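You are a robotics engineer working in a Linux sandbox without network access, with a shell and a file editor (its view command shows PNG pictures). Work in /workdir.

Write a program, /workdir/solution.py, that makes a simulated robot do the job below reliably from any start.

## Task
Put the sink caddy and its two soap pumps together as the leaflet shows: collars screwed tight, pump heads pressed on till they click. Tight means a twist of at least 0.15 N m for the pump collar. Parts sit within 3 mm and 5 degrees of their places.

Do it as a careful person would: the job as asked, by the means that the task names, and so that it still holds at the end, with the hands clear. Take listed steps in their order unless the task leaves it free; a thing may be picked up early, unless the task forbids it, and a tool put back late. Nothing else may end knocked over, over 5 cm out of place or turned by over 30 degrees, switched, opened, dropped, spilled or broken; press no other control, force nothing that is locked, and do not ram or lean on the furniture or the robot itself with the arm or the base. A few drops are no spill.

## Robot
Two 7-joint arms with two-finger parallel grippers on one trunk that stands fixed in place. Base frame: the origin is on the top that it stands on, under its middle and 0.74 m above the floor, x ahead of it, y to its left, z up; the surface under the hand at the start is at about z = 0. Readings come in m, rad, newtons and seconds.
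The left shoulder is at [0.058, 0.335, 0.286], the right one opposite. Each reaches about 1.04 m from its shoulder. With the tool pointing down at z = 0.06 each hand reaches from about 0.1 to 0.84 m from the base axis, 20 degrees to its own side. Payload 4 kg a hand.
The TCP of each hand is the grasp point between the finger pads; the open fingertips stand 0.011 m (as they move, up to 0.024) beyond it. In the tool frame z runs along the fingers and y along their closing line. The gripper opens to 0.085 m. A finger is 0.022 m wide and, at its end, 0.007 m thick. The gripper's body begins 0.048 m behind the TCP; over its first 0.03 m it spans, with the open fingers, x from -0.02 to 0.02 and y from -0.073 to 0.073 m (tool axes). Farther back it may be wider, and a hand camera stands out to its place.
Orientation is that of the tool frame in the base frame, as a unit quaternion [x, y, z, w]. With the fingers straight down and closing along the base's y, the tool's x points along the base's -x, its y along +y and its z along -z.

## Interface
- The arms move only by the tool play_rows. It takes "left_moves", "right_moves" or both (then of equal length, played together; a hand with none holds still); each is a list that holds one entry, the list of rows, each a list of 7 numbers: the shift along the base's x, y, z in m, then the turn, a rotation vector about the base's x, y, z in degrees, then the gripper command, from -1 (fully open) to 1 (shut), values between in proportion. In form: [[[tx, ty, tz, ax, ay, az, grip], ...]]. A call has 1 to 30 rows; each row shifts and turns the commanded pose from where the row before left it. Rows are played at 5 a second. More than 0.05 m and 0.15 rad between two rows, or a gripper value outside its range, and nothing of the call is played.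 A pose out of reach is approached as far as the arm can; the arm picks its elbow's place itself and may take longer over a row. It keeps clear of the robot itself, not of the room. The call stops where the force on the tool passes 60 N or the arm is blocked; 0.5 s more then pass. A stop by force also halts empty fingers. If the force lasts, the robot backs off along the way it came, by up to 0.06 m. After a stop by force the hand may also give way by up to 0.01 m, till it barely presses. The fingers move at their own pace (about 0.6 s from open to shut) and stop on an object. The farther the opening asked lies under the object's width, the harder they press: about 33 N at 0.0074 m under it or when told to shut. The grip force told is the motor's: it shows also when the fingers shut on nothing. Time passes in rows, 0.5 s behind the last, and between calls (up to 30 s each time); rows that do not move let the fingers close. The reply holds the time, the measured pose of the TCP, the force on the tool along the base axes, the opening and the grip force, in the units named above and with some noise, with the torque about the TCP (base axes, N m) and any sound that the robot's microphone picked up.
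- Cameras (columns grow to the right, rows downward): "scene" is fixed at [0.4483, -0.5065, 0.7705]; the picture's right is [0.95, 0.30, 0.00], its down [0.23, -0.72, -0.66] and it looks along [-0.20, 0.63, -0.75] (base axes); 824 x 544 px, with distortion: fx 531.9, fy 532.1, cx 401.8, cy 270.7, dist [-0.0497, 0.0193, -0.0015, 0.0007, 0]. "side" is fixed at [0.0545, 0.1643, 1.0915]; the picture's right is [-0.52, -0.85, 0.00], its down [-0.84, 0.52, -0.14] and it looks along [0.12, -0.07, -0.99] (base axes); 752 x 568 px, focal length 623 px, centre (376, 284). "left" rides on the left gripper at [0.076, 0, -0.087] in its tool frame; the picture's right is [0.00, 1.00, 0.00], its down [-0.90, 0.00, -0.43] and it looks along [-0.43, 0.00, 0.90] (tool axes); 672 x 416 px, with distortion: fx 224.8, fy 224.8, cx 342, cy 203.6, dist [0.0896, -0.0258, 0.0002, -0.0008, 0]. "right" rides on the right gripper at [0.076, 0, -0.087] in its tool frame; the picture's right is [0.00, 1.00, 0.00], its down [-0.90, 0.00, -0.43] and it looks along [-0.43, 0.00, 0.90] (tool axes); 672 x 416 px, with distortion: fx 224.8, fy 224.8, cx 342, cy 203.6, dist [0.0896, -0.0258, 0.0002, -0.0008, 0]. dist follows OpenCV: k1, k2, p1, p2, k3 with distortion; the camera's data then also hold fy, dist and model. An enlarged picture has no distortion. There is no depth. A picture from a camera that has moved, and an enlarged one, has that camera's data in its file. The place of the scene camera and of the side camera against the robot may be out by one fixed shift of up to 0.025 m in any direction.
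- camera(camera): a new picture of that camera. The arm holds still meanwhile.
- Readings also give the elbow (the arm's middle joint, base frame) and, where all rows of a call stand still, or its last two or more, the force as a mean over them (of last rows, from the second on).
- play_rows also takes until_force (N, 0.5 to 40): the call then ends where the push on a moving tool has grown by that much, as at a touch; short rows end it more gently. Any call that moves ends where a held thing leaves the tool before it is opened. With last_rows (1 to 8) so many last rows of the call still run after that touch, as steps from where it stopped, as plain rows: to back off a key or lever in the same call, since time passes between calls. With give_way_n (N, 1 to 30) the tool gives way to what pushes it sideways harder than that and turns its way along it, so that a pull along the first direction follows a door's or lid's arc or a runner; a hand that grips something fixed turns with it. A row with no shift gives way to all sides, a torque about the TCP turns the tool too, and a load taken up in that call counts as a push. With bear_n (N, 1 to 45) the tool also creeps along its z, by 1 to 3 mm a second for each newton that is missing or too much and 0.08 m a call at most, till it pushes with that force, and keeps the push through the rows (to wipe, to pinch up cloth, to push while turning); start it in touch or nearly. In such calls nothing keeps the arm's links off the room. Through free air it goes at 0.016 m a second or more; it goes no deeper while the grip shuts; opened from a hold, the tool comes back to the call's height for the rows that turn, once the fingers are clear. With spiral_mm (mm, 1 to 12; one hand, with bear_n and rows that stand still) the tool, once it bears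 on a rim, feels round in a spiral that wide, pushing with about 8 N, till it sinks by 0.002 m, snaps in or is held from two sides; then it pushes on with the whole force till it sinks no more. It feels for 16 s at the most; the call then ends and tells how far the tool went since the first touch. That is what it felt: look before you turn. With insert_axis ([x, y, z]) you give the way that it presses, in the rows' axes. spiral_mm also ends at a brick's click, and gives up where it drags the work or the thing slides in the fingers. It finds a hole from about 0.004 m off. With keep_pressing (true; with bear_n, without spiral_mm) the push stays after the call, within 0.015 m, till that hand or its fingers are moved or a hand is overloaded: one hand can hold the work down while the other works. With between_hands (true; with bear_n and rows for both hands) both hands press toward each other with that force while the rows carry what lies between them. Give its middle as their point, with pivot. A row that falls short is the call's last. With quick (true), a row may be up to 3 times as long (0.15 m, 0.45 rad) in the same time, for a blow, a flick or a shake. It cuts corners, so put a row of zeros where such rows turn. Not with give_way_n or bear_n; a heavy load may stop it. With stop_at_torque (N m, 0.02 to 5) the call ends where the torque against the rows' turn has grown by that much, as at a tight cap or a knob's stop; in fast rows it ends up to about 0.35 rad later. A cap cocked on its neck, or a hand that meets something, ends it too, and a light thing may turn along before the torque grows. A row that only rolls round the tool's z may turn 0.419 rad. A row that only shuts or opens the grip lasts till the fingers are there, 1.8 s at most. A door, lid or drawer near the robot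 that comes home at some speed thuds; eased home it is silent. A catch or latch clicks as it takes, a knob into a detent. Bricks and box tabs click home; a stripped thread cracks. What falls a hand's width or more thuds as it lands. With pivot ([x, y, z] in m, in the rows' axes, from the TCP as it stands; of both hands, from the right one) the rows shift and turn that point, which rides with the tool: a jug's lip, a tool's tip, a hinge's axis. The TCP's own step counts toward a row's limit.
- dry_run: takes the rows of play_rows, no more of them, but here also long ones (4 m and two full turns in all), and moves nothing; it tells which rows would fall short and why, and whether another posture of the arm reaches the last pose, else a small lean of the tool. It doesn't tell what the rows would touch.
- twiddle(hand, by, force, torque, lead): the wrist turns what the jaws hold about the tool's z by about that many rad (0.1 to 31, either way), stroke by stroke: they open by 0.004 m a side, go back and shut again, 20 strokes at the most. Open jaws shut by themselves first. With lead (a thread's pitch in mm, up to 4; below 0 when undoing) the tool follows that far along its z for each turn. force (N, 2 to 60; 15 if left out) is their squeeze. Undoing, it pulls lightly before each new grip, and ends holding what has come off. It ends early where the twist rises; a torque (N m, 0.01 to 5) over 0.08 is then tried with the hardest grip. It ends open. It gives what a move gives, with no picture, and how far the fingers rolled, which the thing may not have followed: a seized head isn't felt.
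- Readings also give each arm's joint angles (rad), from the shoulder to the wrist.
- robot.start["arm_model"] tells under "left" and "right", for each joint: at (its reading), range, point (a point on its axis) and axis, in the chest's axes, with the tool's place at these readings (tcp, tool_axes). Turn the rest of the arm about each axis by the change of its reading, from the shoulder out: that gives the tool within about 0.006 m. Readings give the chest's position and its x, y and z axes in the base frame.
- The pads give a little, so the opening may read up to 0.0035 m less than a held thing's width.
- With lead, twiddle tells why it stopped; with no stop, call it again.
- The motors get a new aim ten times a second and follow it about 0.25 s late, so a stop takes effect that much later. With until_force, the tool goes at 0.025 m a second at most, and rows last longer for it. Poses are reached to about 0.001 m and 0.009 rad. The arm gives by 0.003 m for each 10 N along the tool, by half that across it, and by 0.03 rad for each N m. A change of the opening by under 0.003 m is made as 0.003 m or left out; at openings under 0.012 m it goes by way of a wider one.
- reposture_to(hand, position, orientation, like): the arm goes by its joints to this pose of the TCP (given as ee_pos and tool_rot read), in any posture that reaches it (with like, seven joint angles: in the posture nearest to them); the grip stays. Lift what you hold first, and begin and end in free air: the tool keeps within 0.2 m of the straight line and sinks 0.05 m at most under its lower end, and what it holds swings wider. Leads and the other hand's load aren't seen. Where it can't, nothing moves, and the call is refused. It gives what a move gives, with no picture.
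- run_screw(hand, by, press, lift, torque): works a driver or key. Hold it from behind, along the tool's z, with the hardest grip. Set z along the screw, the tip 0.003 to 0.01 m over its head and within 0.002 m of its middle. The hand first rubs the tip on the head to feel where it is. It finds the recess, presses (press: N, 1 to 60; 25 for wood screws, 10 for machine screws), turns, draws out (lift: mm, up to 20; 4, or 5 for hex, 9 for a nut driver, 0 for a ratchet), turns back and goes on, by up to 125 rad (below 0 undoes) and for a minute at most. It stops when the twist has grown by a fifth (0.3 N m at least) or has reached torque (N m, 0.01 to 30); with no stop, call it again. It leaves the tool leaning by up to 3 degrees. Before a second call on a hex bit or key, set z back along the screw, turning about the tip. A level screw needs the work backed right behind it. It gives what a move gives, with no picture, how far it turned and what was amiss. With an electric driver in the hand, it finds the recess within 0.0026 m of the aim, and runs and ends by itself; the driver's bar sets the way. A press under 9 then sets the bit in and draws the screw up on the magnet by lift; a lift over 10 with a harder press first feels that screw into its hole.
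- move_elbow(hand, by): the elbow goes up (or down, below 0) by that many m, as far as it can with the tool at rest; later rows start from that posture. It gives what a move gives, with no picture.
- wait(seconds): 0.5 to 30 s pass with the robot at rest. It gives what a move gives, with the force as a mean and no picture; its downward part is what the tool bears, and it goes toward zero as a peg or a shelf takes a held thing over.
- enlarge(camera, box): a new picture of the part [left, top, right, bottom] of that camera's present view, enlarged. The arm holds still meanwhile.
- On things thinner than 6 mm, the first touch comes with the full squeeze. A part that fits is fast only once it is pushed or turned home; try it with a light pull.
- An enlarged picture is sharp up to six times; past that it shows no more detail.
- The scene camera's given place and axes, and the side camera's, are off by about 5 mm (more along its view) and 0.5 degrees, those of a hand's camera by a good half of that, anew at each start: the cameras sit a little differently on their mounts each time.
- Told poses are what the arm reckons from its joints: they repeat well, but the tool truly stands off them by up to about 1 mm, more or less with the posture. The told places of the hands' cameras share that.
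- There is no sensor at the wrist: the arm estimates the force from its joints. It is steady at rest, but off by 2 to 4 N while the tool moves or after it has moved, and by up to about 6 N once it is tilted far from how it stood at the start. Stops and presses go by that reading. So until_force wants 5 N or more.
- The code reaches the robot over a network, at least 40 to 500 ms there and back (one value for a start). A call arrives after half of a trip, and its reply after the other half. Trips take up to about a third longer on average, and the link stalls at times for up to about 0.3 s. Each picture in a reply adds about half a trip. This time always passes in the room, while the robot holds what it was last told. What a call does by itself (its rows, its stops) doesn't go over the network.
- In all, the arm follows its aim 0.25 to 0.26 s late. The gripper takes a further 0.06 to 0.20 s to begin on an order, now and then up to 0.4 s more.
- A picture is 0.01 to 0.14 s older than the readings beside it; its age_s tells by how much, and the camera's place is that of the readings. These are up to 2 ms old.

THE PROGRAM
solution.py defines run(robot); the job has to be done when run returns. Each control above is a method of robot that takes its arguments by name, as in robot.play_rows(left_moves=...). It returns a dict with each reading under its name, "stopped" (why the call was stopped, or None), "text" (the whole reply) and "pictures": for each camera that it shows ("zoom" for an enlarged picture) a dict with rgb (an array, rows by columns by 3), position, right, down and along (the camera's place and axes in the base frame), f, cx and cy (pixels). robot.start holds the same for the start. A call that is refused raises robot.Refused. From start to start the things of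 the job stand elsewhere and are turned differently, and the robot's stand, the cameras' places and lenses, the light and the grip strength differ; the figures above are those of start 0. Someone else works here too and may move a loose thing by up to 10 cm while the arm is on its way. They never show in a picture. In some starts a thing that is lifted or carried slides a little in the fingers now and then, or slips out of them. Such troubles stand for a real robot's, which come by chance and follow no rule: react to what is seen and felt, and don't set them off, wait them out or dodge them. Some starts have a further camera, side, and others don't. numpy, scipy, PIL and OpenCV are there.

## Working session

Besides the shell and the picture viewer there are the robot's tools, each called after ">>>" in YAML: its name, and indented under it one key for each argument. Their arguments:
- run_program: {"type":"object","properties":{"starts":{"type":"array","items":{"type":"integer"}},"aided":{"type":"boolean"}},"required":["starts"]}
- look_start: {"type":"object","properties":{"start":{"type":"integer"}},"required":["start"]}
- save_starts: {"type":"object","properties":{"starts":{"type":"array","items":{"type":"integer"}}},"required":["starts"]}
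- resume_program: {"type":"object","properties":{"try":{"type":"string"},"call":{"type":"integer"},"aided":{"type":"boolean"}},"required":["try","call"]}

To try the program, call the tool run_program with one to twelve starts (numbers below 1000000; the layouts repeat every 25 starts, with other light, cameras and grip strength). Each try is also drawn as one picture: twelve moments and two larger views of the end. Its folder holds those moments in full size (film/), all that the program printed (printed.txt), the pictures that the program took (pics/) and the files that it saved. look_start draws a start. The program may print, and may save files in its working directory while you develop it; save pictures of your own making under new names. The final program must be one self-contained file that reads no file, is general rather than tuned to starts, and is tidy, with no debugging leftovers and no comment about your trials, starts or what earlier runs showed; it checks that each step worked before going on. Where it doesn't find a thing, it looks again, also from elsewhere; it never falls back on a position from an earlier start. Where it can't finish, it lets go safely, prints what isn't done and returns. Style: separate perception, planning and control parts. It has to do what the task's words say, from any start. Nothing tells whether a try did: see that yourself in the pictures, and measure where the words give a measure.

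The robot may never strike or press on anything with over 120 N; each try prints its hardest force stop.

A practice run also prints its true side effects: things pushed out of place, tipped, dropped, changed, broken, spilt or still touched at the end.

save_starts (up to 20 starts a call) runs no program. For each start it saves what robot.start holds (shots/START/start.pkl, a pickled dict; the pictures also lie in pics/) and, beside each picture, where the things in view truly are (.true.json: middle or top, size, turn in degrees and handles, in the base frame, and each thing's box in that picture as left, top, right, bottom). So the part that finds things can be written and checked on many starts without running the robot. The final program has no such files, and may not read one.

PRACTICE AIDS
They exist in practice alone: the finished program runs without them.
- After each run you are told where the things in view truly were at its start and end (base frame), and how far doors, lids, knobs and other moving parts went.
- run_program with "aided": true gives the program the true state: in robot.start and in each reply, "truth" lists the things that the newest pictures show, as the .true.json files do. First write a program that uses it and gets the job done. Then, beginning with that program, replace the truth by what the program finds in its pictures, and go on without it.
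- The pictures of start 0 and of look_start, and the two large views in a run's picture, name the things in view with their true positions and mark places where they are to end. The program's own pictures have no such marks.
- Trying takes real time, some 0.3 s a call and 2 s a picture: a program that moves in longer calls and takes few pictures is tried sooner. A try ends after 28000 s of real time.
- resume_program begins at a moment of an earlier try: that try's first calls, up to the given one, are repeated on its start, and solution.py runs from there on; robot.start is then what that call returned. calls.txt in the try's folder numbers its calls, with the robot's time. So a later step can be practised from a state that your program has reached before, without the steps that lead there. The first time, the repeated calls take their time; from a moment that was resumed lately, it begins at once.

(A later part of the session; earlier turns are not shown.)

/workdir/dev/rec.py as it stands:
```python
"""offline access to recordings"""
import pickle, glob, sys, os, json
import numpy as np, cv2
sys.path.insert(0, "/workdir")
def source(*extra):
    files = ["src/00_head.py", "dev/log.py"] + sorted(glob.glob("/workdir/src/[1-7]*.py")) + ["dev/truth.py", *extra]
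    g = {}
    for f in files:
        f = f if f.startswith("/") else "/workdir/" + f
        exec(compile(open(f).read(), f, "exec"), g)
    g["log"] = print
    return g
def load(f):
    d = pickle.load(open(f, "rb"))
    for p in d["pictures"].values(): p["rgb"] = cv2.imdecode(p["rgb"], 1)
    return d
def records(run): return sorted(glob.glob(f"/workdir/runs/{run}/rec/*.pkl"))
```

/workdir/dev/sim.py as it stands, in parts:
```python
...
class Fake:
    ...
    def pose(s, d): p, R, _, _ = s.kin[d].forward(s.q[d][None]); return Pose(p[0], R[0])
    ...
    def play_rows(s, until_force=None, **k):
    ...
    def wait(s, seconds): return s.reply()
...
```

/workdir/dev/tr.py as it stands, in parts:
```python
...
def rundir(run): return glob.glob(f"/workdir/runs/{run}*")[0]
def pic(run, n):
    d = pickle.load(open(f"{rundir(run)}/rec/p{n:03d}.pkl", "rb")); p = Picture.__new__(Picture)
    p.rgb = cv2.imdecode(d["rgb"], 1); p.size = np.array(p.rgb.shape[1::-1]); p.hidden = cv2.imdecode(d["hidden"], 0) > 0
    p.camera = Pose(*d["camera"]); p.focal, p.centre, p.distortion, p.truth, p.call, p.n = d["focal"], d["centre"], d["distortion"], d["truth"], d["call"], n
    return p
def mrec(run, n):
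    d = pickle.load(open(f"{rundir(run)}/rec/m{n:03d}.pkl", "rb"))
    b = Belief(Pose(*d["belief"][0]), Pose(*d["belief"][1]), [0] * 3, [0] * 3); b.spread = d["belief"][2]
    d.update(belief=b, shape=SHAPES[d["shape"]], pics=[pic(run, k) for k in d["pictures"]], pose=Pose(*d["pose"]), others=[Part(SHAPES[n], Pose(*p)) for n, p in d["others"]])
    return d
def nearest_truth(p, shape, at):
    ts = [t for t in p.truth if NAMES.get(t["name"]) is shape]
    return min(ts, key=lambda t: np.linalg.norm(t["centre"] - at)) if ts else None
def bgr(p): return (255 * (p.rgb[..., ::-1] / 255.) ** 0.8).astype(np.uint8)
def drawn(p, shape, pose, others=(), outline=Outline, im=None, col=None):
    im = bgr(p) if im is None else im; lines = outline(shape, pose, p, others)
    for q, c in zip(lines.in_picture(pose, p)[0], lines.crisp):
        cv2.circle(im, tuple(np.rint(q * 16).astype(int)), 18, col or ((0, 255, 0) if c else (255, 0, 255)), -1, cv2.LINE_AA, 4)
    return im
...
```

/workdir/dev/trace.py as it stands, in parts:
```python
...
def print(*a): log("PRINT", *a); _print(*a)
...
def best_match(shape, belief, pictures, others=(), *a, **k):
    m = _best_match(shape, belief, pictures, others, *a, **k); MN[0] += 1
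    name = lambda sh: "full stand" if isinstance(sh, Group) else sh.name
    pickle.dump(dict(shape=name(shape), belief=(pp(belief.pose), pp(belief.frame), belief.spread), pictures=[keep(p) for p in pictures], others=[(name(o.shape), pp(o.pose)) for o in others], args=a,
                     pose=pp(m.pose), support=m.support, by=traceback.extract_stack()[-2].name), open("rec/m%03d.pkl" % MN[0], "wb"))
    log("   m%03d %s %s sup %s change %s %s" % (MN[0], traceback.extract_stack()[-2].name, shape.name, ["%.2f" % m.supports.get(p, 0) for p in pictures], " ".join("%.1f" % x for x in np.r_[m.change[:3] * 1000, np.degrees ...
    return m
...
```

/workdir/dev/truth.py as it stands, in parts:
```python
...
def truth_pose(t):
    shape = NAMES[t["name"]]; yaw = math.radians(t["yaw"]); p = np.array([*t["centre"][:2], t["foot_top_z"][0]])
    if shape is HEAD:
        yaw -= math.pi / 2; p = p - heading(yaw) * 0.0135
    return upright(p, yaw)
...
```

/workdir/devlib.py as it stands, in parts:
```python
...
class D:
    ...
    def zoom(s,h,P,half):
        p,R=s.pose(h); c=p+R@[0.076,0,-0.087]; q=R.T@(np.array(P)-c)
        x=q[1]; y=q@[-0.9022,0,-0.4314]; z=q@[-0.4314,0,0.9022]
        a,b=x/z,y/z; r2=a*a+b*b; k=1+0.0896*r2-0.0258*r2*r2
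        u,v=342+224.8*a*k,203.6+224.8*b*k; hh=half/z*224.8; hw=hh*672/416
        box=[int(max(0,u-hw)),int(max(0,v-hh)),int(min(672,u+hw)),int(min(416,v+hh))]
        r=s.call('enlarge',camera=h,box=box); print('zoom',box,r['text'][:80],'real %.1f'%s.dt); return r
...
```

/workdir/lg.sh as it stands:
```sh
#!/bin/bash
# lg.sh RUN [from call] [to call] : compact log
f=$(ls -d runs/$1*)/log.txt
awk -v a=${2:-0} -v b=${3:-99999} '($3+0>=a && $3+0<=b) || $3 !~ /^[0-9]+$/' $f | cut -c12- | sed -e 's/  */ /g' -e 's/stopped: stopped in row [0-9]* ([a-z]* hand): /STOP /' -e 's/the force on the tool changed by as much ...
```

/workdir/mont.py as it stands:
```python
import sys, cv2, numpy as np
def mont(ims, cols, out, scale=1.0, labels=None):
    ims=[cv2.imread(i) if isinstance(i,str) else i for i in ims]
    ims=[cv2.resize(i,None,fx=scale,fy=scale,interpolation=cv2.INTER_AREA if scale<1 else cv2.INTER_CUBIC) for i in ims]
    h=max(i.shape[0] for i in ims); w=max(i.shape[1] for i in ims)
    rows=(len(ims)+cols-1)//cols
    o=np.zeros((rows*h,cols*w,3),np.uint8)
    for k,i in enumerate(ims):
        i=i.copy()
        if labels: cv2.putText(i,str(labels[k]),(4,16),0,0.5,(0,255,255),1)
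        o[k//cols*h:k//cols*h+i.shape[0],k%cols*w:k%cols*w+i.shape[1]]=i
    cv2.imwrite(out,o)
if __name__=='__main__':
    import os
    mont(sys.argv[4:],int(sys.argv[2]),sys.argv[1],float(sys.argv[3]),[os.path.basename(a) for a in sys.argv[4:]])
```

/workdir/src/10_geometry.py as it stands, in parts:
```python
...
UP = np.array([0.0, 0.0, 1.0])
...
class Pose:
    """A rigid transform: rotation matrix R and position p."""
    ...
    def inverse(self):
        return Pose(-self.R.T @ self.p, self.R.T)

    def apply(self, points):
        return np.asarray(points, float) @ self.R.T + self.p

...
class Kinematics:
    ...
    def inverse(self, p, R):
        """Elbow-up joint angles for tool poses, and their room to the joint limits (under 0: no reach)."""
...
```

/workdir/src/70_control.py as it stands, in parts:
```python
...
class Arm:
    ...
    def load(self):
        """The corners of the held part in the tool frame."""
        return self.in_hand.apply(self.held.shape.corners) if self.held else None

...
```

View /workdir/tmp/m1.png

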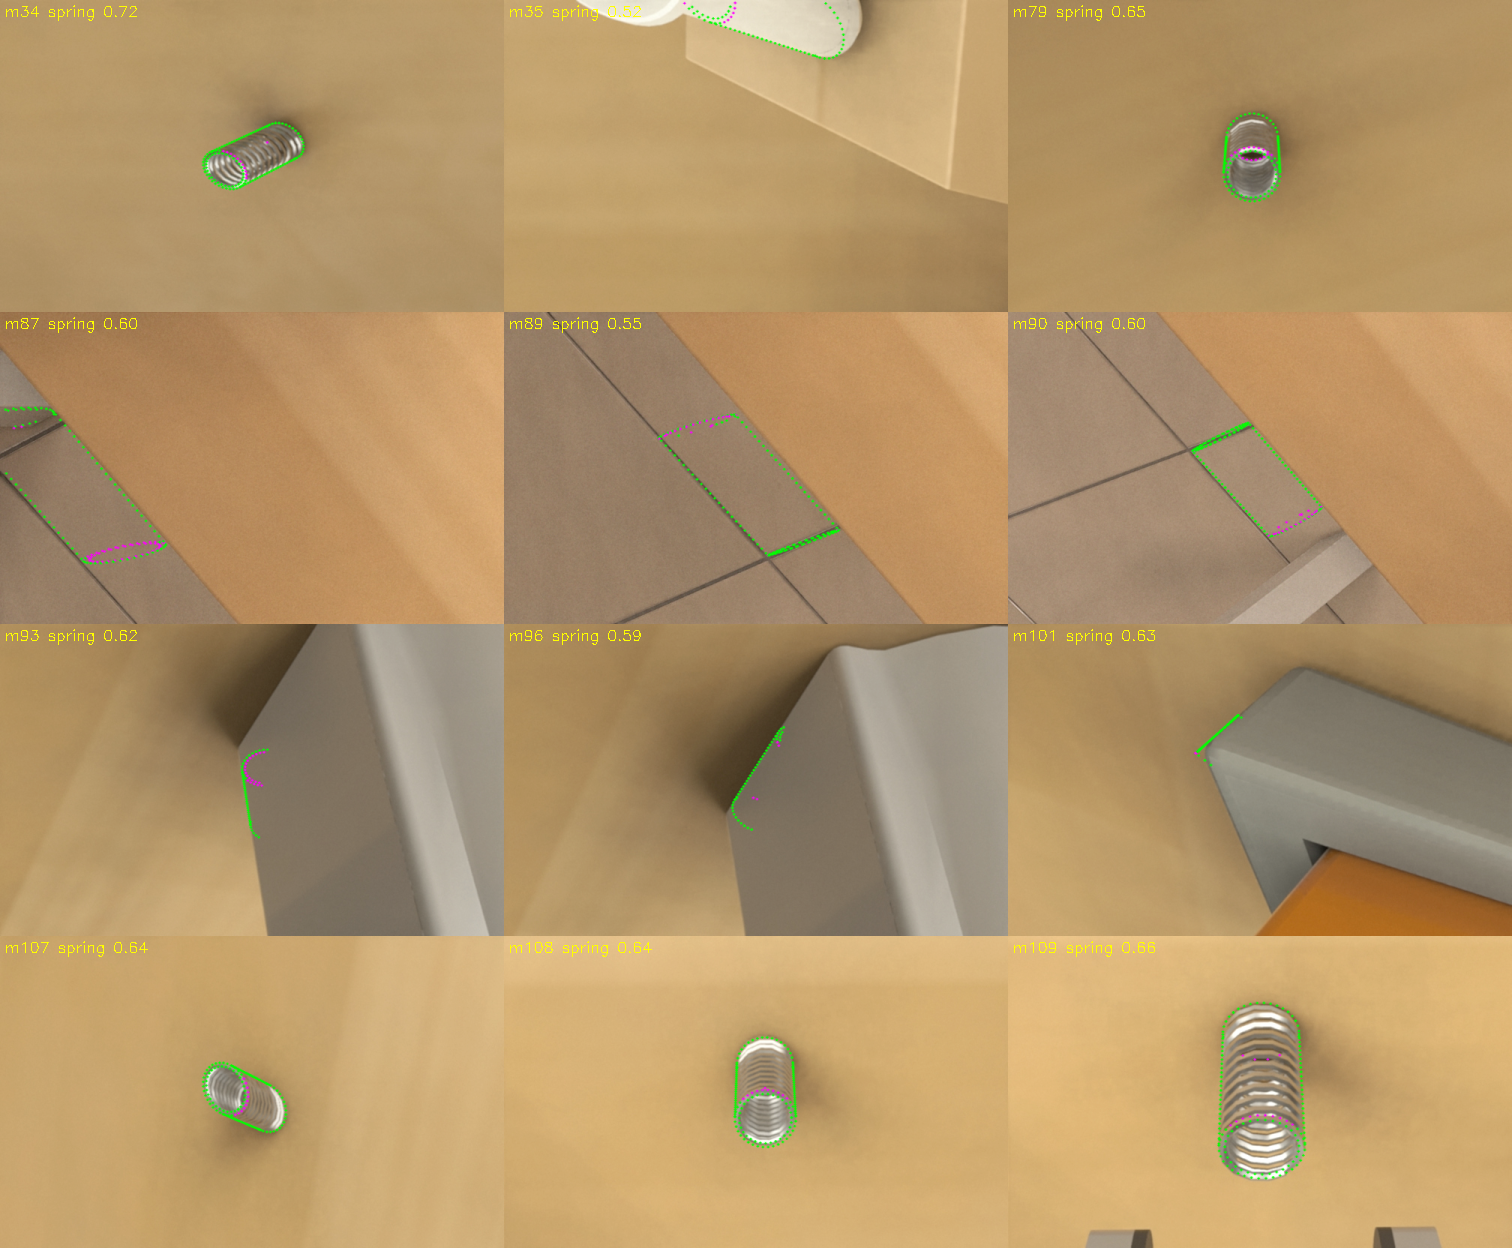

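```bash
cd /workdir; for r in 022_start25 022_start32; do echo == $r; grep -B3 "Setback" runs/$r/log.txt | grep -v "bear_out\|^--" | cut -c12- | sed -e 's/  */ /g' | cut -c1-150 | grep -B2 "barrel is not\|head is not\|caddy\|cup is not\|fell short"; done
```

```text
== 022_start25
 208 370 m081 measure barrel sup ['0.92'] change 1.5 -0.6 0.5 -0.1 -1.4 0.0 err 0.1 1.1 -0.3 yaw 0.0 tilt 0.3/0
 210 372 m082 measure barrel sup ['0.92', '0.29'] change 0.0 0.0 0.3 -0.0 0.1 -0.0 err 0.1 1.0 0.0 yaw 0.0 tilt 0.3/0
 210 372 PRINT Setback: the barrel is not where it was.
--
 544 1085 m150 measure head sup ['0.89'] change -0.3 -1.6 -0.0 -0.1 0.0 1.0 err 1.3 1.2 -0.2 yaw -0.1 tilt 0.1/0
 546 1087 m151 measure head sup ['0.89', '0.09'] change -0.0 -0.0 -0.1 -0.0 0.1 0.0 err -48.8 56.8 -0.3 yaw -19.0 tilt 0.2/0
 546 1087 PRINT Setback: the head is not where it was.
--
 553 1100 m153 measure head sup ['0.90'] change 1.2 -0.8 0.0 -0.0 -0.0 1.2 err -0.4 1.5 -0.1 yaw 0.3 tilt 0.0/0
 555 1102 m154 measure head sup ['0.90', '0.37'] change -0.1 -0.0 -0.3 -0.0 0.0 -0.0 err -0.3 1.6 -0.4 yaw 0.3 tilt 0.1/0
 555 1102 PRINT Setback: the head is not where it was.
--
 644 1261 HEARD ['heard: snap']
 646 1264 confirm head for the green bottle [ 0. 0. -0.] yaw 0.0
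 646 1264 PRINT Setback: the right arm was stopped: it fell short of its aim.
--
 651 1278 m178 measure cup sup ['0.74'] change 1.0 1.8 -0.1 -0.0 -0.0 0.0 err 0.8 0.8 -0.3 yaw 0.0 tilt 0.1/0
 653 1280 m179 measure cup sup ['0.74', '0.40'] change -0.0 -0.0 0.1 -0.0 0.0 0.0 err 0.8 0.8 -0.3 yaw 0.0 tilt 0.1/0
 653 1280 PRINT Setback: the cup is not where it was.
== 022_start32
 58 89 m035 measure caddy sup ['0.93'] change -0.8 -1.1 -0.2 -0.0 -0.0 0.0 err -0.0 -0.6 -0.0 yaw 0.5 tilt 0.0/0
 60 91 m036 measure caddy sup ['0.93', '0.88'] change -0.0 -0.0 0.0 0.0 0.0 0.0 err 0.0 -0.6 0.0 yaw 0.5 tilt 0.1/0
 64 97 stopped: stopped in row 5 (right hand): the force on the tool changed by as much as was asked; the {'until_force': 8} [ 0.2149 -0.3043 0.0415] 
 64 97 PRINT Setback: the fingers met something beside the caddy.
 65 99 site [ 0.06 -0.63 0. ] 180 3.1
 65 99 dock get caddy right [ 0.214 -0.3076 0. ] tilt -45 cost 7.6
 67 105 m037 measure caddy sup ['0.16'] change 4.8 -2.9 -0.4 -0.0 0.0 -1.2 err -57.3 28.9 -0.4 yaw -0.7 tilt 0.1/0
 67 105 PRINT Setback: the caddy is not where it was.
--
 171 294 m062 measure barrel sup ['0.78'] change 0.2 -0.9 -0.4 -0.1 0.3 0.0 err -0.7 -0.2 -0.4 yaw 0.0 tilt 0.4/0
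 173 297 m063 measure barrel sup ['0.78', '0.28'] change -0.0 0.0 -0.1 -0.0 -0.0 -0.0 err -0.7 -0.2 -0.5 yaw 0.0 tilt 0.4/0
 173 297 PRINT Setback: the barrel is not where it was.
```

```bash
cd /workdir/dev; python3 - <<'E'
from tr import *
ims, labels = [], []
for run, ms in (("022_start25", [81, 82, 151, 154, 178, 179]), ("022_start32", [36, 37, 62, 63])):
    for n in ms:
        d = mrec(run, n); p = d["pics"][-1]
        im = bgr(p); im[p.hidden] = (im[p.hidden] * 0.6 + np.array([80, 0, 0])).astype(np.uint8)
        ims.append(drawn(p, d["shape"], d["pose"], d["others"], im=im)); labels.append("m%d %s %.2f" % (n, d["shape"].name, d["support"]))
mont(ims, 3, "/workdir/tmp/m1.png", 0.75, labels)
E
```

```text
(no output)
```

View /workdir/tmp/m1.png

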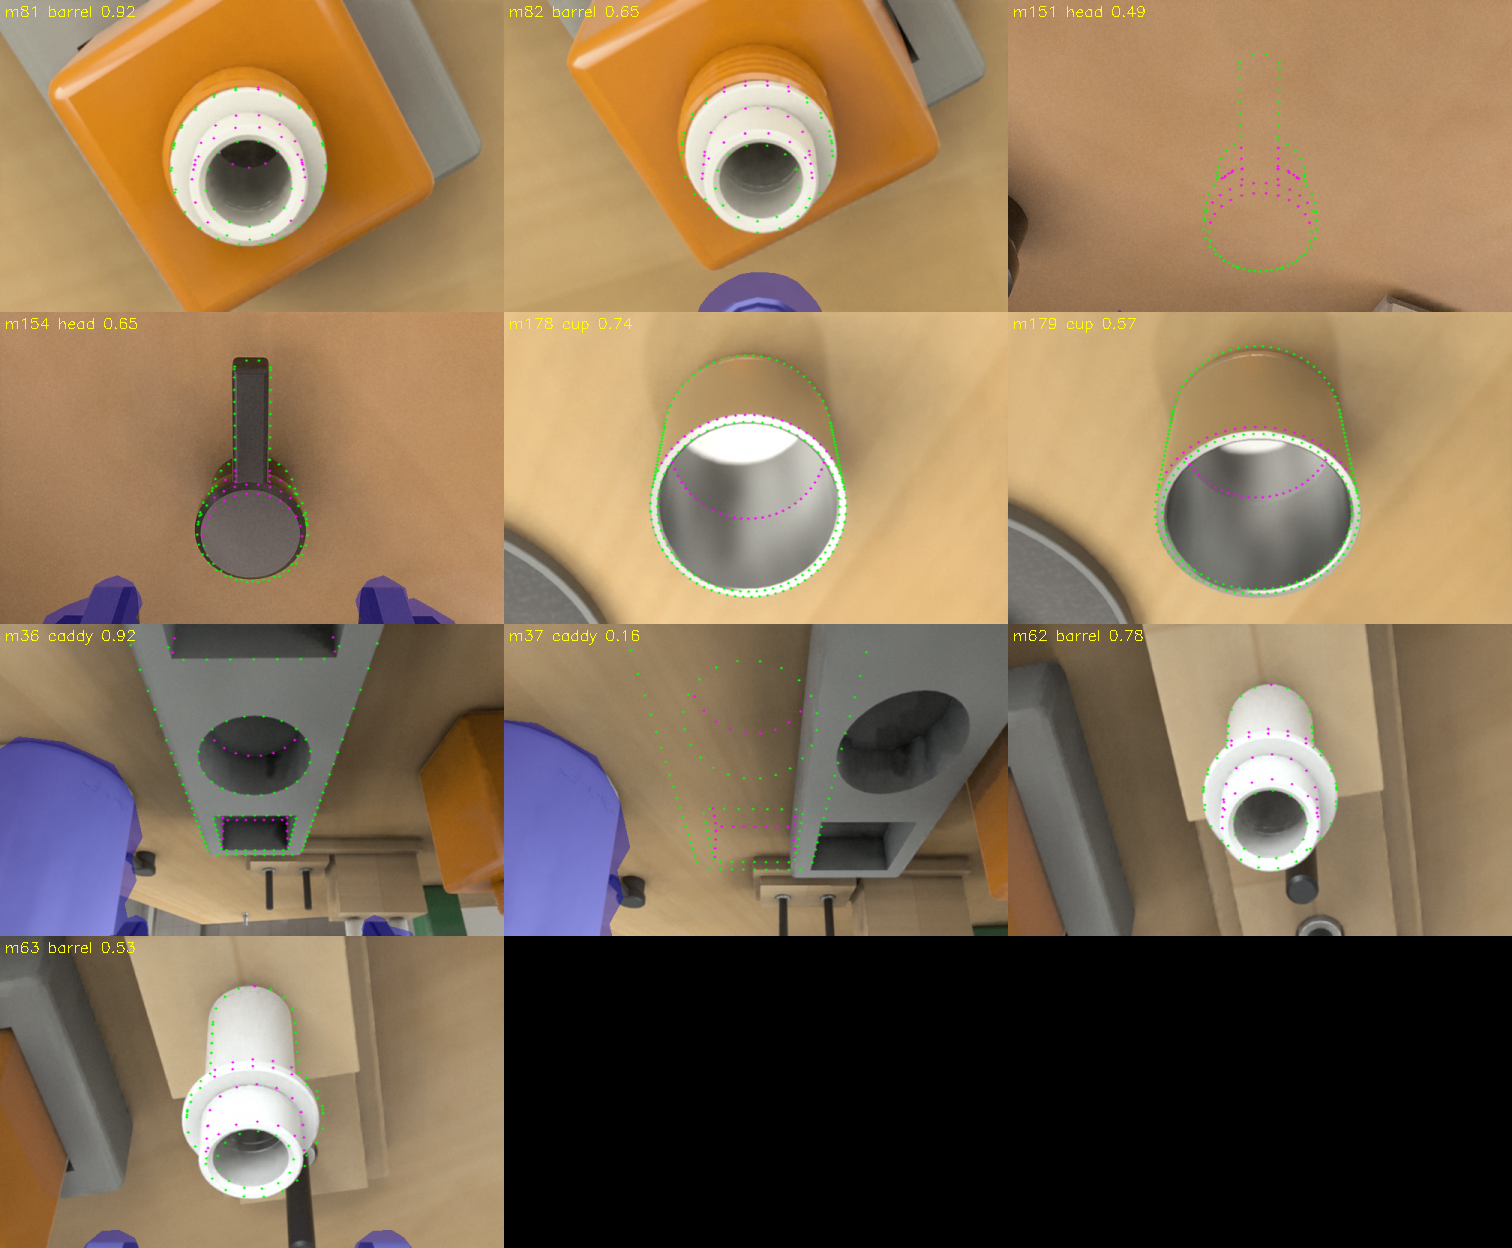

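```bash
cd /workdir; ls runs/022_start32/pics | sed -n '1,6p'; cd dev; python3 - <<'E'
from tr import *
import json
for run, ms in (("022_start25", [82, 154, 179]), ("022_start32", [63])):
    for n in ms:
        d = mrec(run, n)
        for p in d["pics"]:
            m = best_match(d["shape"], d["belief"], [p], d["others"])
            t = nearest_truth(p, d["shape"], m.pose.apply(d["shape"].middle)); P = truth_pose(t)
            js = glob.glob(f"{rundir(run)}/pics/{p.call:03d}_zoom.json")
            j = json.load(open(js[0])) if js else None
            s = ""
            if j:
                told = Pose(j["position"], Rotation.from_matrix(np.array([j["right"], j["down"], j["along"]]).T).as_matrix())
                e = told.inverse() @ p.camera
                s = "cam vs told", 1000 * e.p, np.degrees(Rotation.from_matrix(e.R).as_rotvec()), j.get("age_s")
            print(n, p.call, "%.2f" % m.support, 1000 * (m.pose.apply(UP * d["shape"].height) - P.apply(UP * d["shape"].height)), "dist %.3f" % np.linalg.norm(p.camera.p - m.pose.apply(UP * d["shape"].height)), *s)
E
```

```text
000_left.json
000_left.png
000_right.json
000_right.png
000_scene.json
000_scene.png
82 208 0.92 [ 0.32  0.86 -0.07] dist 0.185
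82 210 0.78 [ 0.15  0.25 -0.74] dist 0.184
154 553 0.90 [-0.4   1.55 -0.1 ] dist 0.236 cam vs told [-162.26  215.56  149.64] [  0.42  27.91 -58.48] 0.051
154 555 0.86 [-0.42  0.76 -0.6 ] dist 0.161
179 651 0.74 [ 0.85  0.85 -0.32] dist 0.231
179 653 0.82 [0.04 1.43 0.47] dist 0.171
63 171 0.78 [-0.45 -0.26 -0.7 ] dist 0.221
63 173 0.72 [ 0.11  0.4  -0.9 ] dist 0.149
```

```bash
cd /workdir; ls runs/022_start32/pics | wc -l; ls runs/022_start32/pics | sed -n '7,14p' | tr '\n' ' '; ls runs/022_start32/pics | tail -4 | tr '\n' ' '; sed -n '168,176p' runs/022_start32/calls.txt | cut -c1-200; cat runs/022_start32/pics/$(ls runs/022_start32/pics | grep zoom.json | sed -n 5p)
```

```text
238
000_side.json 000_side.png 001_zoom.json 001_zoom.png 002_zoom.json 002_zoom.png 003_left.json 003_left.png 414_left.json 414_left.png 415_right.json 415_right.png 168 290.3 s play_rows
169 292.9 s play_rows
170 294.5 s play_rows
171 294.8 s enlarge
172 296.6 s play_rows
173 296.8 s enlarge
174 298.7 s play_rows
175 299.8 s play_rows
176 301.2 s play_rows
{"position": [0.3816, -0.0145, 0.4464], "right": [-0.0014, 1.0, -0.0004], "down": [0.903, 0.0014, 0.4296], "along": [0.4296, 0.0003, -0.903], "f": 739.8, "cx": 825.3, "cy": 232.5, "age_s": 0.136}
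```

```bash
cd /workdir/dev; python3 - <<'E'
from tr import *
import json
run = "022_start32"
js = [json.load(open(f)) for f in sorted(glob.glob(rundir(run) + "/pics/*zoom.json"))]
print(len(js), len(glob.glob(rundir(run) + "/rec/p*.pkl")))
last = None
for n in range(40, 110):
    try: p = pic(run, n)
    except FileNotFoundError: break
    c = [j for j in js if abs(j["f"] - p.focal[0]) < 0.2 and abs(j["cx"] - 0.5 - p.centre[0]) < 0.2 and abs(j["cy"] - 0.5 - p.centre[1]) < 0.2]
    if not c: continue
    j = min(c, key=lambda j: np.linalg.norm(j["position"] - p.camera.p))
    told = Pose(j["position"], Rotation.from_matrix(np.array([j["right"], j["down"], j["along"]]).T).as_matrix())
    e = told.inverse() @ p.camera
    if np.linalg.norm(e.p) < 0.02: print(n, p.call, p.camera.p, "base", 1000 * (p.camera.p - told.p), "cam", 1000 * e.p, np.degrees(Rotation.from_matrix(e.R).as_rotvec()), j["age_s"])
E
```

```text
100 112
45 58 [ 0.25 -0.2   0.17] base [-1.32 -4.41  0.27] cam [0.07 1.78 4.25] [-0.34 -0.28  0.12] 0.104
46 60 [ 0.25 -0.2   0.13] base [-1.03 -3.87  0.09] cam [0.19 1.43 3.74] [-0.41 -0.24  0.11] 0.108
47 67 [ 0.25 -0.2   0.17] base [-0.96 -3.8  -0.11] cam [0.26 1.17 3.74] [-0.41 -0.26  0.12] 0.108
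49 70 [ 0.25 -0.2   0.17] base [-1.18 -3.63 -0.  ] cam [-0.06  1.28  3.6 ] [-0.24 -0.15  0.11] 0.123
50 71 [ 0.25 -0.2   0.17] base [-1.18 -3.63 -0.  ] cam [-0.06  1.28  3.6 ] [-0.24 -0.15  0.1 ] 0.128
52 74 [ 0.3  -0.27  0.42] base [-1.81 -2.54 -1.11] cam [0.17 2.33 2.35] [ 0.   -0.21  0.13] 0.101
53 81 [ 0.37 -0.26  0.26] base [0.82 0.   1.55] cam [ 0.79  1.16 -1.06] [ 0.19  0.3  -0.15] 0.104
54 83 [ 0.36 -0.26  0.22] base [1.37 0.41 0.61] cam [ 1.22  0.08 -0.95] [ 0.15  0.28 -0.16] 0.121
55 93 [ 0.28 -0.29  0.26] base [1.   0.03 1.01] cam [ 0.95  0.64 -0.85] [ 0.22  0.17 -0.13] 0.135
56 95 [ 0.28 -0.3   0.2 ] base [1.65 0.3  0.47] cam [ 1.47 -0.07 -0.93] [ 0.1   0.3  -0.17] 0.108
57 96 [ 0.28 -0.3   0.2 ] base [1.65 0.2  0.57] cam [ 1.5   0.07 -0.91] [ 0.09  0.31 -0.16] 0.123
58 106 [ 0.28 -0.3   0.23] base [1.22 0.99 0.66] cam [ 0.85 -0.21 -1.47] [ 0.26  0.2  -0.2 ] 0.127
59 113 [ 0.37 -0.76  0.32] base [ 0.31  1.17 -2.38] cam [-0.06  0.75  2.56] [-0.25 -0.32  0.14] 0.113
60 115 [ 0.37 -0.76  0.28] base [-0.1   0.23 -2.83] cam [ 0.15 -0.29  2.82] [-0.34 -0.26  0.12] 0.11
61 125 [ 0.28 -0.31  0.32] base [ 0.37  0.43 -2.48] cam [-0.24  0.08  2.53] [-0.32 -0.24  0.02] 0.117
62 127 [ 0.28 -0.3   0.26] base [ 1.14  0.56 -2.46] cam [-0.9   0.42  2.59] [-0.28 -0.3   0.02] 0.111
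63 128 [ 0.28 -0.3   0.26] base [ 0.84  0.66 -2.26] cam [-0.59  0.46  2.39] [-0.31 -0.33 -0.02] 0.115
64 138 [ 0.28 -0.31  0.29] base [ 0.01  0.96 -2.22] cam [0.27 0.49 2.35] [-0.4  -0.42 -0.09] 0.124
65 142 [ 0.36 -0.6   0.32] base [-1.7   1.45 -1.62] cam [0.31 0.63 2.67] [-0.32 -0.31 -0.16] 0.129
66 144 [ 0.36 -0.6   0.24] base [-1.4   1.7  -1.85] cam [-0.08  0.48  2.84] [-0.38 -0.27  0.06] 0.123
67 155 [ 0.3  -0.43  0.36] base [-2.36  0.39 -1.45] cam [0.74 0.79 2.58] [-0.22 -0.25  0.03] 0.119
68 157 [ 0.33 -0.45  0.34] base [-2.51  1.   -1.39] cam [0.31 1.15 2.8 ] [-0.38 -0.31  0.05] 0.13
69 158 [ 0.33 -0.45  0.34] base [-2.51  1.   -1.29] cam [0.31 1.21 2.72] [-0.34 -0.3   0.05] 0.121
70 166 [ 0.33 -0.45  0.24] base [-2.47  0.72 -1.14] cam [0.52 1.19 2.49] [-0.26 -0.28  0.06] 0.114
71 171 [ 0.34 -0.56  0.32] base [-3.01  0.28 -1.5 ] cam [1.17 1.13 2.95] [-0.26 -0.21  0.06] 0.113
72 173 [ 0.34 -0.56  0.24] base [-2.54  1.25 -1.91] cam [0.12 0.9  3.29] [-0.32 -0.27  0.04] 0.127
74 178 [ 0.34 -0.56  0.32] base [-2.09  0.98 -1.37] cam [0.13 0.86 2.54] [-0.26 -0.25  0.05] 0.115
75 181 [ 0.31 -0.6   0.32] base [-1.55  1.78 -0.94] cam [0.39 1.14 2.24] [-0.19 -0.33  0.06] 0.123
76 183 [ 0.31 -0.59  0.24] base [-1.34  1.57 -1.86] cam [0.31 0.33 2.75] [-0.38 -0.28  0.16] 0.124
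77 194 [ 0.35 -0.25  0.36] base [-3.12 -0.82 -1.39] cam [0.13 1.54 3.16] [-0.28 -0.19  0.16] 0.111
78 196 [ 0.39 -0.24  0.35] base [-2.58 -1.66 -1.36] cam [1.09 1.3  2.89] [-0.22 -0.35  0.15] 0.131
79 197 [ 0.39 -0.24  0.35] base [-2.58 -1.76 -1.16] cam [1.18 1.45 2.76] [-0.18 -0.36  0.18] 0.126
80 205 [ 0.39 -0.24  0.24] base [-2.83 -1.   -1.11] cam [0.38 1.55 2.78] [-0.21 -0.25  0.08] 0.128
81 214 [ 0.19 -0.06  0.28] base [0.77 0.01 0.96] cam [ 0.49 -0.41 -1.05] [ 0.4   0.33 -0.09] 0.136
82 216 [ 0.19 -0.07  0.18] base [ 0.95 -0.36  0.93] cam [ 0.89 -0.31 -1.  ] [ 0.25  0.3  -0.19] 0.13
83 228 [ 0.25 -0.42  0.33] base [1.65 0.71 1.17] cam [-1.76  0.55 -1.1 ] [ 0.34  0.28 -0.2 ] 0.132
84 230 [ 0.25 -0.45  0.31] base [ 1.59 -0.    0.96] cam [-1.56 -0.14 -1.01] [ 0.27  0.23 -0.13] 0.135
85 243 [ 0.05 -0.89  0.24] base [ 0.11  2.11 -0.75] cam [-0.46  1.07  1.92] [-0.29 -0.42 -0.03] 0.11
86 245 [ 0.05 -0.89  0.13] base [-0.39  2.18 -1.33] cam [-0.02  0.82  2.45] [-0.27 -0.32  0.02] 0.115
87 257 [ 0.35 -0.26  0.28] base [-3.26  0.02 -1.03] cam [-0.13  1.79  2.91] [-0.14 -0.17  0.07] 0.121
88 259 [ 0.39 -0.26  0.27] base [-2.63 -0.84 -1.32] cam [0.76 1.16 2.73] [-0.27 -0.27  0.17] 0.115
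89 269 [ 0.27 -0.54  0.23] base [-3.09  0.67 -0.69] cam [0.88 1.16 2.89] [-0.23 -0.33 -0.03] 0.124
90 271 [ 0.28 -0.54  0.15] base [-2.62  1.2  -0.33] cam [0.19 1.34 2.56] [-0.16 -0.27  0.07] 0.115
91 282 [ 0.31 -0.44  0.27] base [-2.31  1.26 -1.34] cam [-0.03  0.38  2.93] [-0.19 -0.19  0.02] 0.114
92 284 [ 0.35 -0.46  0.26] base [-2.33  0.79 -0.73] cam [0.4  0.76 2.42] [-0.22 -0.24 -0.04] 0.108
93 285 [ 0.35 -0.46  0.26] base [-2.33  0.79 -0.63] cam [0.4  0.85 2.36] [-0.23 -0.25 -0.03] 0.109
94 293 [ 0.32 -0.44  0.28] base [-2.86  1.02 -1.33] cam [0.45 0.64 3.22] [-0.18 -0.19  0.08] 0.116
95 295 [ 0.35 -0.46  0.26] base [-2.63  0.65 -0.73] cam [0.66 0.9  2.58] [-0.09 -0.31  0.07] 0.133
96 296 [ 0.35 -0.46  0.26] base [-2.53  0.65 -0.63] cam [0.62 0.93 2.45] [-0.06 -0.31  0.07] 0.131
97 304 [ 0.35 -0.46  0.24] base [-2.7   1.13 -0.59] cam [0.27 1.18 2.73] [-0.15 -0.25  0.05] 0.121
98 308 [ 0.3  -0.53  0.26] base [-2.38  0.11 -1.35] cam [0.64 0.88 2.52] [-0.33 -0.35  0.08] 0.115
99 310 [ 0.3  -0.53  0.17] base [-2.74  1.1  -1.26] cam [-0.16  1.42  2.88] [-0.16 -0.16 -0.05] 0.106
100 322 [ 0.35 -0.25  0.31] base [-3.16 -0.93 -1.53] cam [0.25 1.5  3.3 ] [-0.18 -0.19  0.08] 0.119
101 324 [ 0.39 -0.24  0.3 ] base [-3.13 -1.02 -2.02] cam [0.35 1.19 3.66] [-0.31 -0.19  0.08] 0.102
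102 325 [ 0.39 -0.24  0.3 ] base [-2.93 -1.02 -2.12] cam [0.39 0.98 3.61] [-0.33 -0.2   0.09] 0.13
103 333 [ 0.39 -0.24  0.27] base [-2.82 -1.02 -1.79] cam [0.42 1.11 3.29] [-0.24 -0.25  0.17] 0.101
104 337 [ 0.46 -0.47  0.23] base [-2.3  -1.51 -1.22] cam [1.09 1.12 2.58] [-0.34 -0.39  0.02] 0.12
105 339 [ 0.46 -0.47  0.15] base [-2.8  -0.94 -1.92] cam [0.44 0.98 3.35] [-0.37 -0.3   0.08] 0.134
106 350 [ 0.3  -0.43  0.31] base [-2.65 -0.04 -1.78] cam [0.86 0.76 2.98] [-0.16 -0.27  0.06] 0.129
107 351 [ 0.3  -0.43  0.31] base [-2.75 -0.04 -1.68] cam [0.89 0.9  2.97] [-0.14 -0.28  0.07] 0.107
108 353 [ 0.34 -0.44  0.3 ] base [-2.27  0.01 -1.35] cam [0.69 0.76 2.44] [-0.31 -0.28  0.04] 0.114
109 354 [ 0.34 -0.44  0.3 ] base [-2.27  0.01 -1.55] cam [0.69 0.63 2.59] [-0.33 -0.28  0.03] 0.132
```

```bash
cd /workdir; cp solution.py tmp/solution_022.py; cat > solution.py <<'E'
import numpy as np
from scipy.spatial.transform import Rotation as Ro
def run(robot):
    def st(r): return np.array(r["right_ee_pos"]), Ro.from_quat(r["right_tool_rot"])
    def cam():
        p = robot.enlarge(camera="right", box=[200, 100, 300, 162])["pictures"]["zoom"]
        return np.array(p["position"]), Ro.from_matrix(np.array([p["right"], p["down"], p["along"]]).T)
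    for rows in ([[0, -0.048, 0, 0, 0, 5, -1]] * 7, [[0, 0, -0.028, 0, 0, 0, -1]] * 3, [[0, 0, 0.028, 0, 0, 0, -1]] * 3, [[0, 0.048, 0, 0, 0, -5, -1]] * 4, [[-0.018, 0, 0, 0, 0, 0, -1]] * 2, [[0.018, 0, -0.01, 0, 0, 0, -1]] * 2):
        a = st(robot.play_rows(right_moves=[rows])); c0 = cam()
        b = st(robot.wait(seconds=0.5)); c1 = cam(); c = st(robot.wait(seconds=2)); c2 = cam()
        f = lambda u, v: (np.round(1000 * (v[0] - u[0]), 1), np.round(np.degrees((v[1] * u[1].inv()).as_rotvec()), 2))
        rel = lambda t, k: np.round(1000 * t[1].inv().apply(k[0] - t[0]), 1)
        print("end->0.5s", *f(a, b), "->2.5s", *f(b, c), "cam", f(c0, c1)[0], f(c1, c2)[0], "rel", rel(a, c0), rel(b, c1), rel(c, c2))
E
```

```text
(no output)
```

>>> run_program:
  starts: [32]
  aided: true

```text
start 32: the program ran to its end; ended at 42 s after 36 calls; force stops 0; side effects: none; picture: runs/023_start32/film.png
truly, at the start (base frame, m): sink caddy middle [0.214, -0.307, 0.018], turned -108.0 degrees; amber soap bottle middle [0.337, -0.374, 0.052], turned 165.0 degrees; pump barrel middle [0.297, -0.525, 0.072], turned 161.0 degrees; pump spring middle [0.157, -0.097, 0.013], turned 133.0 degrees; pump plunger middle [0.212, -0.496, 0.041], turned 161.0 degrees; green soap bottle middle [0.38, -0.71, 0.052], turned 77.0 degrees; pump barrel middle [0.255, -0.511, 0.072], turned 161.0 degrees; pump spring middle [0.036, -0.794, 0.013], turned 108.0 degrees; pump plunger middle [0.174, -0.483, 0.041], turned 161.0 degrees; brush cup middle [0.361, 0.029, 0.024], turned -99.0 degrees; pot brush middle [0.39, -0.214, 0.041], turned 39.0 degrees; pump collar middle [0.237, 0.009, 0.015], turned 151.0 degrees; pump head middle [0.267, -0.627, 0.012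], turned -164.0 degrees; pump collar middle [0.366, -0.488, 0.015], turned 98.0 degrees; pump head middle [0.039, -0.439, 0.012], turned 169.0 degrees; leaflet middle [0.568, -0.139, 0.133], turned -93.0 degrees
truly, at the end (base frame, m): sink caddy middle [0.214, -0.307, 0.018], turned -108.0 degrees; amber soap bottle middle [0.337, -0.374, 0.052], turned 165.0 degrees; pump barrel middle [0.297, -0.525, 0.072], turned 161.0 degrees; pump spring middle [0.157, -0.097, 0.013], turned 133.0 degrees; pump plunger middle [0.212, -0.496, 0.041], turned 161.0 degrees; green soap bottle middle [0.38, -0.71, 0.052], turned 77.0 degrees; pump barrel middle [0.255, -0.511, 0.072], turned 161.0 degrees; pump spring middle [0.036, -0.794, 0.013], turned 108.0 degrees; pump plunger middle [0.174, -0.483, 0.041], turned 161.0 degrees; brush cup middle [0.361, 0.029, 0.024], turned -99.0 degrees; pot brush middle [0.39, -0.214, 0.041], turned 39.0 degrees; pump collar middle [0.237, 0.009, 0.015], turned 151.0 degrees; pump head middle [0.267, -0.627, 0.012], turned -164.0 degrees; pump collar middle [0.366, -0.488, 0.015], turned 98.0 degrees; pump head middle [0.039, -0.439, 0.012], turned 169.0 degrees; leaflet middle [0.568, -0.139, 0.133], turned -93.0 degrees
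end->0.5s [-0.1  0.  -0.3] [0. 0. 0.] ->2.5s [ 0.1  0.  -0.1] [0. 0. 0.] cam [0.1 0.1 0.1] [0. 0. 0.] rel [ 76.2   0.4 -85.7] [ 76.    0.4 -86.1] [ 76.1   0.5 -86.2]
end->0.5s [ 0.4 -0.1  0. ] [-0.03  0.11  0.11] ->2.5s [0. 0. 0.] [0. 0. 0.] cam [-0.1 -0.1  0. ] [0. 0. 0.] rel [ 75.3   0.1 -85.9] [ 75.9   0.6 -85.8] [ 75.9   0.6 -85.8]
end->0.5s [-0.1  0.1 -0.5] [ 0.03 -0.11  0.  ] ->2.5s [0.  0.  0.1] [0. 0. 0.] cam [ 0.   0.  -0.4] [0. 0. 0.] rel [ 76.2   0.4 -86. ] [ 76.    0.2 -86.3] [ 76.    0.2 -86.2]
end->0.5s [0.  0.  0.1] [0.23 0.02 0.11] ->2.5s [-0.1  0.   0. ] [0. 0. 0.] cam [ 0.1 -0.2  0. ] [0. 0. 0.] rel [ 76.7   0.3 -85.8] [ 76.6   0.6 -85.7] [ 76.5   0.6 -85.7]
end->0.5s [ 0.5 -0.1  0.2] [-0.01  0.11  0.  ] ->2.5s [0.  0.  0.1] [-0.11 -0.01  0.  ] cam [ 0.3 -0.1 -0.1] [0. 0. 0.] rel [ 75.9   0.6 -86.6] [ 76.2   0.7 -86.1] [ 76.3   0.5 -86. ]
end->0.5s [-0.1  0.   0.1] [-0.1  -0.12 -0.11] ->2.5s [0. 0. 0.] [0. 0. 0.] cam [ 0.   0.  -0.1] [0. 0. 0.] rel [ 76.5   0.7 -85.8] [ 76.3   0.4 -85.7] [ 76.3   0.4 -85.7]
```

```bash
cd /workdir; W=200 ./lg.sh 022_start25 556 650 | grep -v bear_out | cut -c1-170 | tail -42
```

```text
 ~^^^^^^^^^^^^^^
ution.py", line 2549, in _
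EP", step.name); return old(self, step)
 ~~~^^^^^^^^^^^^
ution.py", line 2387, in perform
tch(step)
~~~^^^^^^
ution.py", line 2362, in fetch
pick, _) = min(((part, self.planner.best_pick(part, step.berth)) for part in parts), key=lambda x: x[1][1])
 ~~~^^^^^^^^^^^^^^^^^^^^^^^^^^^^^^^^^^^^^^^^^^^^^^^^^^^^^^^^^^^^^^^^^^^^^^^^^^^^^^^^^^^^^^^^^^^^^
ution.py", line 2362, in <genexpr>
pick, _) = min(((part, self.planner.best_pick(part, step.berth)) for part in parts), key=lambda x: x[1][1])
 ~~~~~~~~~~~~~~~~~~~~~~^^^^^^^^^^^^^^^^^^
ution.py", line 1425, in best_pick
k in picks or self.picks(part):
 ~~~~~~~~~~^^^^^^
ution.py", line 1399, in picks
sorted((dock for arm in self.arms for dock in self.picks_by(arm, part)), key=lambda dock: dock.cost)
ution.py", line 1399, in <genexpr>
sorted((dock for arm in self.arms for dock in self.picks_by(arm, part)), key=lambda dock: dock.cost)
 ~~~~~~~~~~~~~^^^^^^^^^^^
ution.py", line 1413, in picks_by
self.rate(docks, FINGER_PLAY, (part,))
~~~~~~~~~^^^^^^^^^^^^^^^^^^^^^^^^^^^^^
ution.py", line 1381, in rate
 passing(docks, 0, 1)
ution.py", line 1377, in passing
k, cost in zip(docks, self.strain(arm, poses, opening, ignore=ignore) if docks else ()):
 ~~~~~~~~~~~^^^^^^^^^^^^^^^^^^^^^^^^^^^^^^^^^^^^
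ution.py", line 1348, in strain
 = arm.kinematics.inverse(p, R)
 ~~~~~~~~~~~~~~~~~~~~~~^^^^^^
ution.py", line 162, in inverse
 self._approach(q, p, R, [0, 1, 3, 4, 5, 6])
ution.py", line 152, in _approach
 np.c_[p - at, Rotation.from_matrix(R @ axes_now.transpose(0, 2, 1)).as_rotvec()]
 ~~~~~~~~~~~~~~~~~~~~^^^^^^^^^^^^^^^^^^^^^^^^^^^^^^^^^
py/spatial/transform/_rotation.pyx", line 1143, in scipy.spatial.transform._rotation.Rotation.from_matrix
 Non-positive determinant (left-handed or null coordinate frame) in rotation matrix 0: [[0. 0. 0.]

].
```

```bash
cd /workdir; W=200 ./lg.sh 022_start32 50 420 | grep -v "bear_out\|measure" | cut -c1-130 | awk '!/STEP collar|no hand can turn/ || c++<3' | head -90
```

```text
 50 62 scan p043 right [ 0.1415 -0.7935 0.3401]
 52 65 scan p044 left [-0.0216 -0.1322 0.3404]
 52 65 carved 9 (array([1., 0., 0.]), np.float64(0.6900000000000002))
 52 65 site [ 0.2135 -0.3063 0.0002] 72 inf
 52 65 site [ 0.2135 -0.3063 0.0002] -108 inf
 52 65 site [ 0.06 -0.63 0. ] 0 3.0
 52 65 site [ 0.06 -0.63 0. ] 180 2.9
 52 65 dock get caddy right [ 0.2135 -0.3063 0.0002] tilt -45 cost 2.5
 64 97 STOP touch {'until_force': 8} [ 0.2149 -0.3043 0.0415] F [0.2, 2.3, -2.1]
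 64 97 PRINT Setback: the fingers met something beside the caddy.
 65 99 site [ 0.214 -0.3076 0. ] 72 inf
 65 99 site [ 0.214 -0.3076 0. ] -108 inf
 65 99 site [ 0.06 -0.63 0. ] 0 3.0
 65 99 site [ 0.06 -0.63 0. ] 180 3.1
 65 99 dock get caddy right [ 0.214 -0.3076 0. ] tilt -45 cost 7.6
 67 105 PRINT Setback: the caddy is not where it was.
 69 106 scan p048 right [ 0.2145 -0.3039 0.1595]
 73 112 scan p051 right [ 0.2505 -0.3308 0.3406]
 74 112 carved 11 (array([1., 0., 0.]), np.float64(0.6900000000000002))
 74 112 site [ 0.2684 -0.3324 0.0001] 72 inf
 74 112 site [ 0.2684 -0.3324 0.0001] -108 inf
 74 112 STEP amber bottle
 75 131 dock get amber bottle left [ 0.3365 -0.3729 0.0005] tilt -30 cost 1.3
 80 150 route left 3 off 0.24
 88 160 grip amber bottle 0.0519
 90 163 dock put amber bottle left [ 0.2451 -0.4048 0.0081] tilt -30 cost 0.9
 100 174 STOP touch {'until_force': 6.0} [ 0.2451 -0.4008 0.1134] F [-0.1, 0.0, -0.3]
 100 174 lower (0.034, -0.01) {'step': 0.003} left 22.4
 101 180 STOP it sank and bears again, or is held from two sides; the comm {'bear_n': 8, 'spiral_mm': 3, 'insert_axis': [0, 0, -1]
 102 181 STOP touch {'until_force': 6.0} [ 0.2459 -0.4021 0.0911] F [0.3, 0.5, 0.7]
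 102 181 lower (None, -0.01) {'step': 0.003} left 0.1
 107 187 confirm amber bottle [ 0.7248 -0.4105 -0.4101] yaw 0.5
 107 187 STEP green bottle
 108 189 dock get green bottle right [ 0.38 -0.7102 -0.0003] tilt 15 cost 0.7
 111 202 route left 3 off 0.04
 120 215 grip green bottle 0.0519
 122 218 dock put green bottle right [ 0.2905 -0.2616 0.0084] tilt 15 cost 1.2
 132 230 STOP touch {'until_force': 6.0} [ 0.2932 -0.2585 0.1136] F [-1.6, 1.1, -0.2]
 132 230 lower (0.034, -0.01) {'step': 0.003} left 22.6
 133 237 STOP it sank and bears again, or is held from two sides; the com {'bear_n': 8, 'spiral_mm': 3, 'insert_axis': [0, 0, -1]}
 134 239 STOP touch {'until_force': 6.0} [ 0.2906 -0.2589 0.0909] F [-0.8, 1.0, 0.1]
 134 239 lower (None, -0.01) {'step': 0.003} left -0.1
 139 244 confirm green bottle [-1.7128 0.1104 1.1575] yaw -0.0
 139 244 STEP barrel for the amber bottle
 140 248 dock get barrel right [ 0.297 -0.5244 0.0179] tilt -15 cost 0.7
 141 251 route right 2 off 0.73
 149 260 grip barrel 0.0180
 151 263 dock put barrel right [ 0.2455 -0.4061 0.0178] tilt -15 cost 1.7
 163 283 STOP touch {'until_force': 6.0} [ 0.2475 -0.4078 0.1421] F [-2.5, 0.4, -0.2]
 163 283 lower (0.1, -0.01) {'step': 0.003} left -1.6
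 168 290 confirm barrel for the amber bottle [ 0.2494 0.4506 -0.2526] yaw -69.8
 168 290 STEP barrel for the green bottle
 169 293 dock get barrel right [ 0.2547 -0.5103 0.018 ] tilt -15 cost 0.7
 173 297 PRINT Setback: the barrel is not where it was.
 177 301 scan p073 right [ 0.2578 -0.5136 0.2596]
 178 301 carved 12 (array([1., 0., 0.]), np.float64(0.6900000000000002))
 178 301 STEP barrel for the green bottle
 179 307 dock get barrel right [ 0.2549 -0.512 0.0179] tilt -15 cost 1.1
 188 317 grip barrel 0.0176
 190 320 dock put barrel right [ 0.2899 -0.2611 0.0193] tilt -15 cost 1.3
 202 342 STOP touch {'until_force': 6.0} [ 0.2949 -0.2604 0.1435] F [-1.2, 1.2, 1.9]
 202 342 lower (0.1, -0.01) {'step': 0.003} left -1.6
 207 348 confirm barrel for the green bottle [ 0.5148 -0.2848 -1.3813] yaw -19.3
 207 348 STEP spring for the amber bottle
 208 352 dock get spring left [ 0.1573 -0.0956 0.0003] tilt 15 cost 0.8
 213 368 route left 3 off 0.05
 221 377 grip spring 0.0117
 223 380 dock put spring left [ 0.2446 -0.4065 0.1143] tilt 15 cost 1.4
 225 388 route left 3 off 0.02
 237 403 confirm spring for the amber bottle [-0. -0. 0.] yaw 0.0
 237 403 STEP spring for the green bottle
 238 406 dock get spring right [ 0.0361 -0.7941 -0. ] tilt -15 cost 0.8
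 241 422 route left 3 off 0.04
 250 434 grip spring 0.0117
 252 437 dock put spring right [ 0.2904 -0.2616 0.1133] tilt -15 cost 1.4
 266 459 confirm spring for the green bottle [-0. -0. 0.] yaw 0.0
 266 459 STEP plunger for the amber bottle
 267 463 dock get plunger right [ 0.1737 -0.4839 0.0143] tilt -30 cost 1.9
 276 475 grip plunger 0.0079
 278 478 dock put plunger right [ 0.2448 -0.4061 0.1071] tilt -30 cost 1.1
 289 490 STOP touch {'until_force': 6.0} [ 0.2538 -0.4118 0.1817] F [-1.0, 0.4, -0.8]
 289 490 lower (0.023, -0.01) {'step': 0.003} left 16.3
 300 502 STOP touch {'until_force': 6.0} [ 0.2529 -0.4109 0.1645] F [-1.4, -0.4, 0.7]
 300 502 lower (0.023, -0.01) {'step': 0.003} left -0.5
 305 508 confirm plunger for the amber bottle [-1.2559 0.7527 -0.4085] yaw -89.9
 305 508 STEP plunger for the green bottle
 306 510 dock get plunger right [ 0.2116 -0.4965 0.0143] tilt -15 cost 2.4
 315 521 grip plunger 0.0079
 317 524 dock put plunger right [ 0.2908 -0.2613 0.1076] tilt -15 cost 0.9
 319 529 route right 3 off 0.04
```

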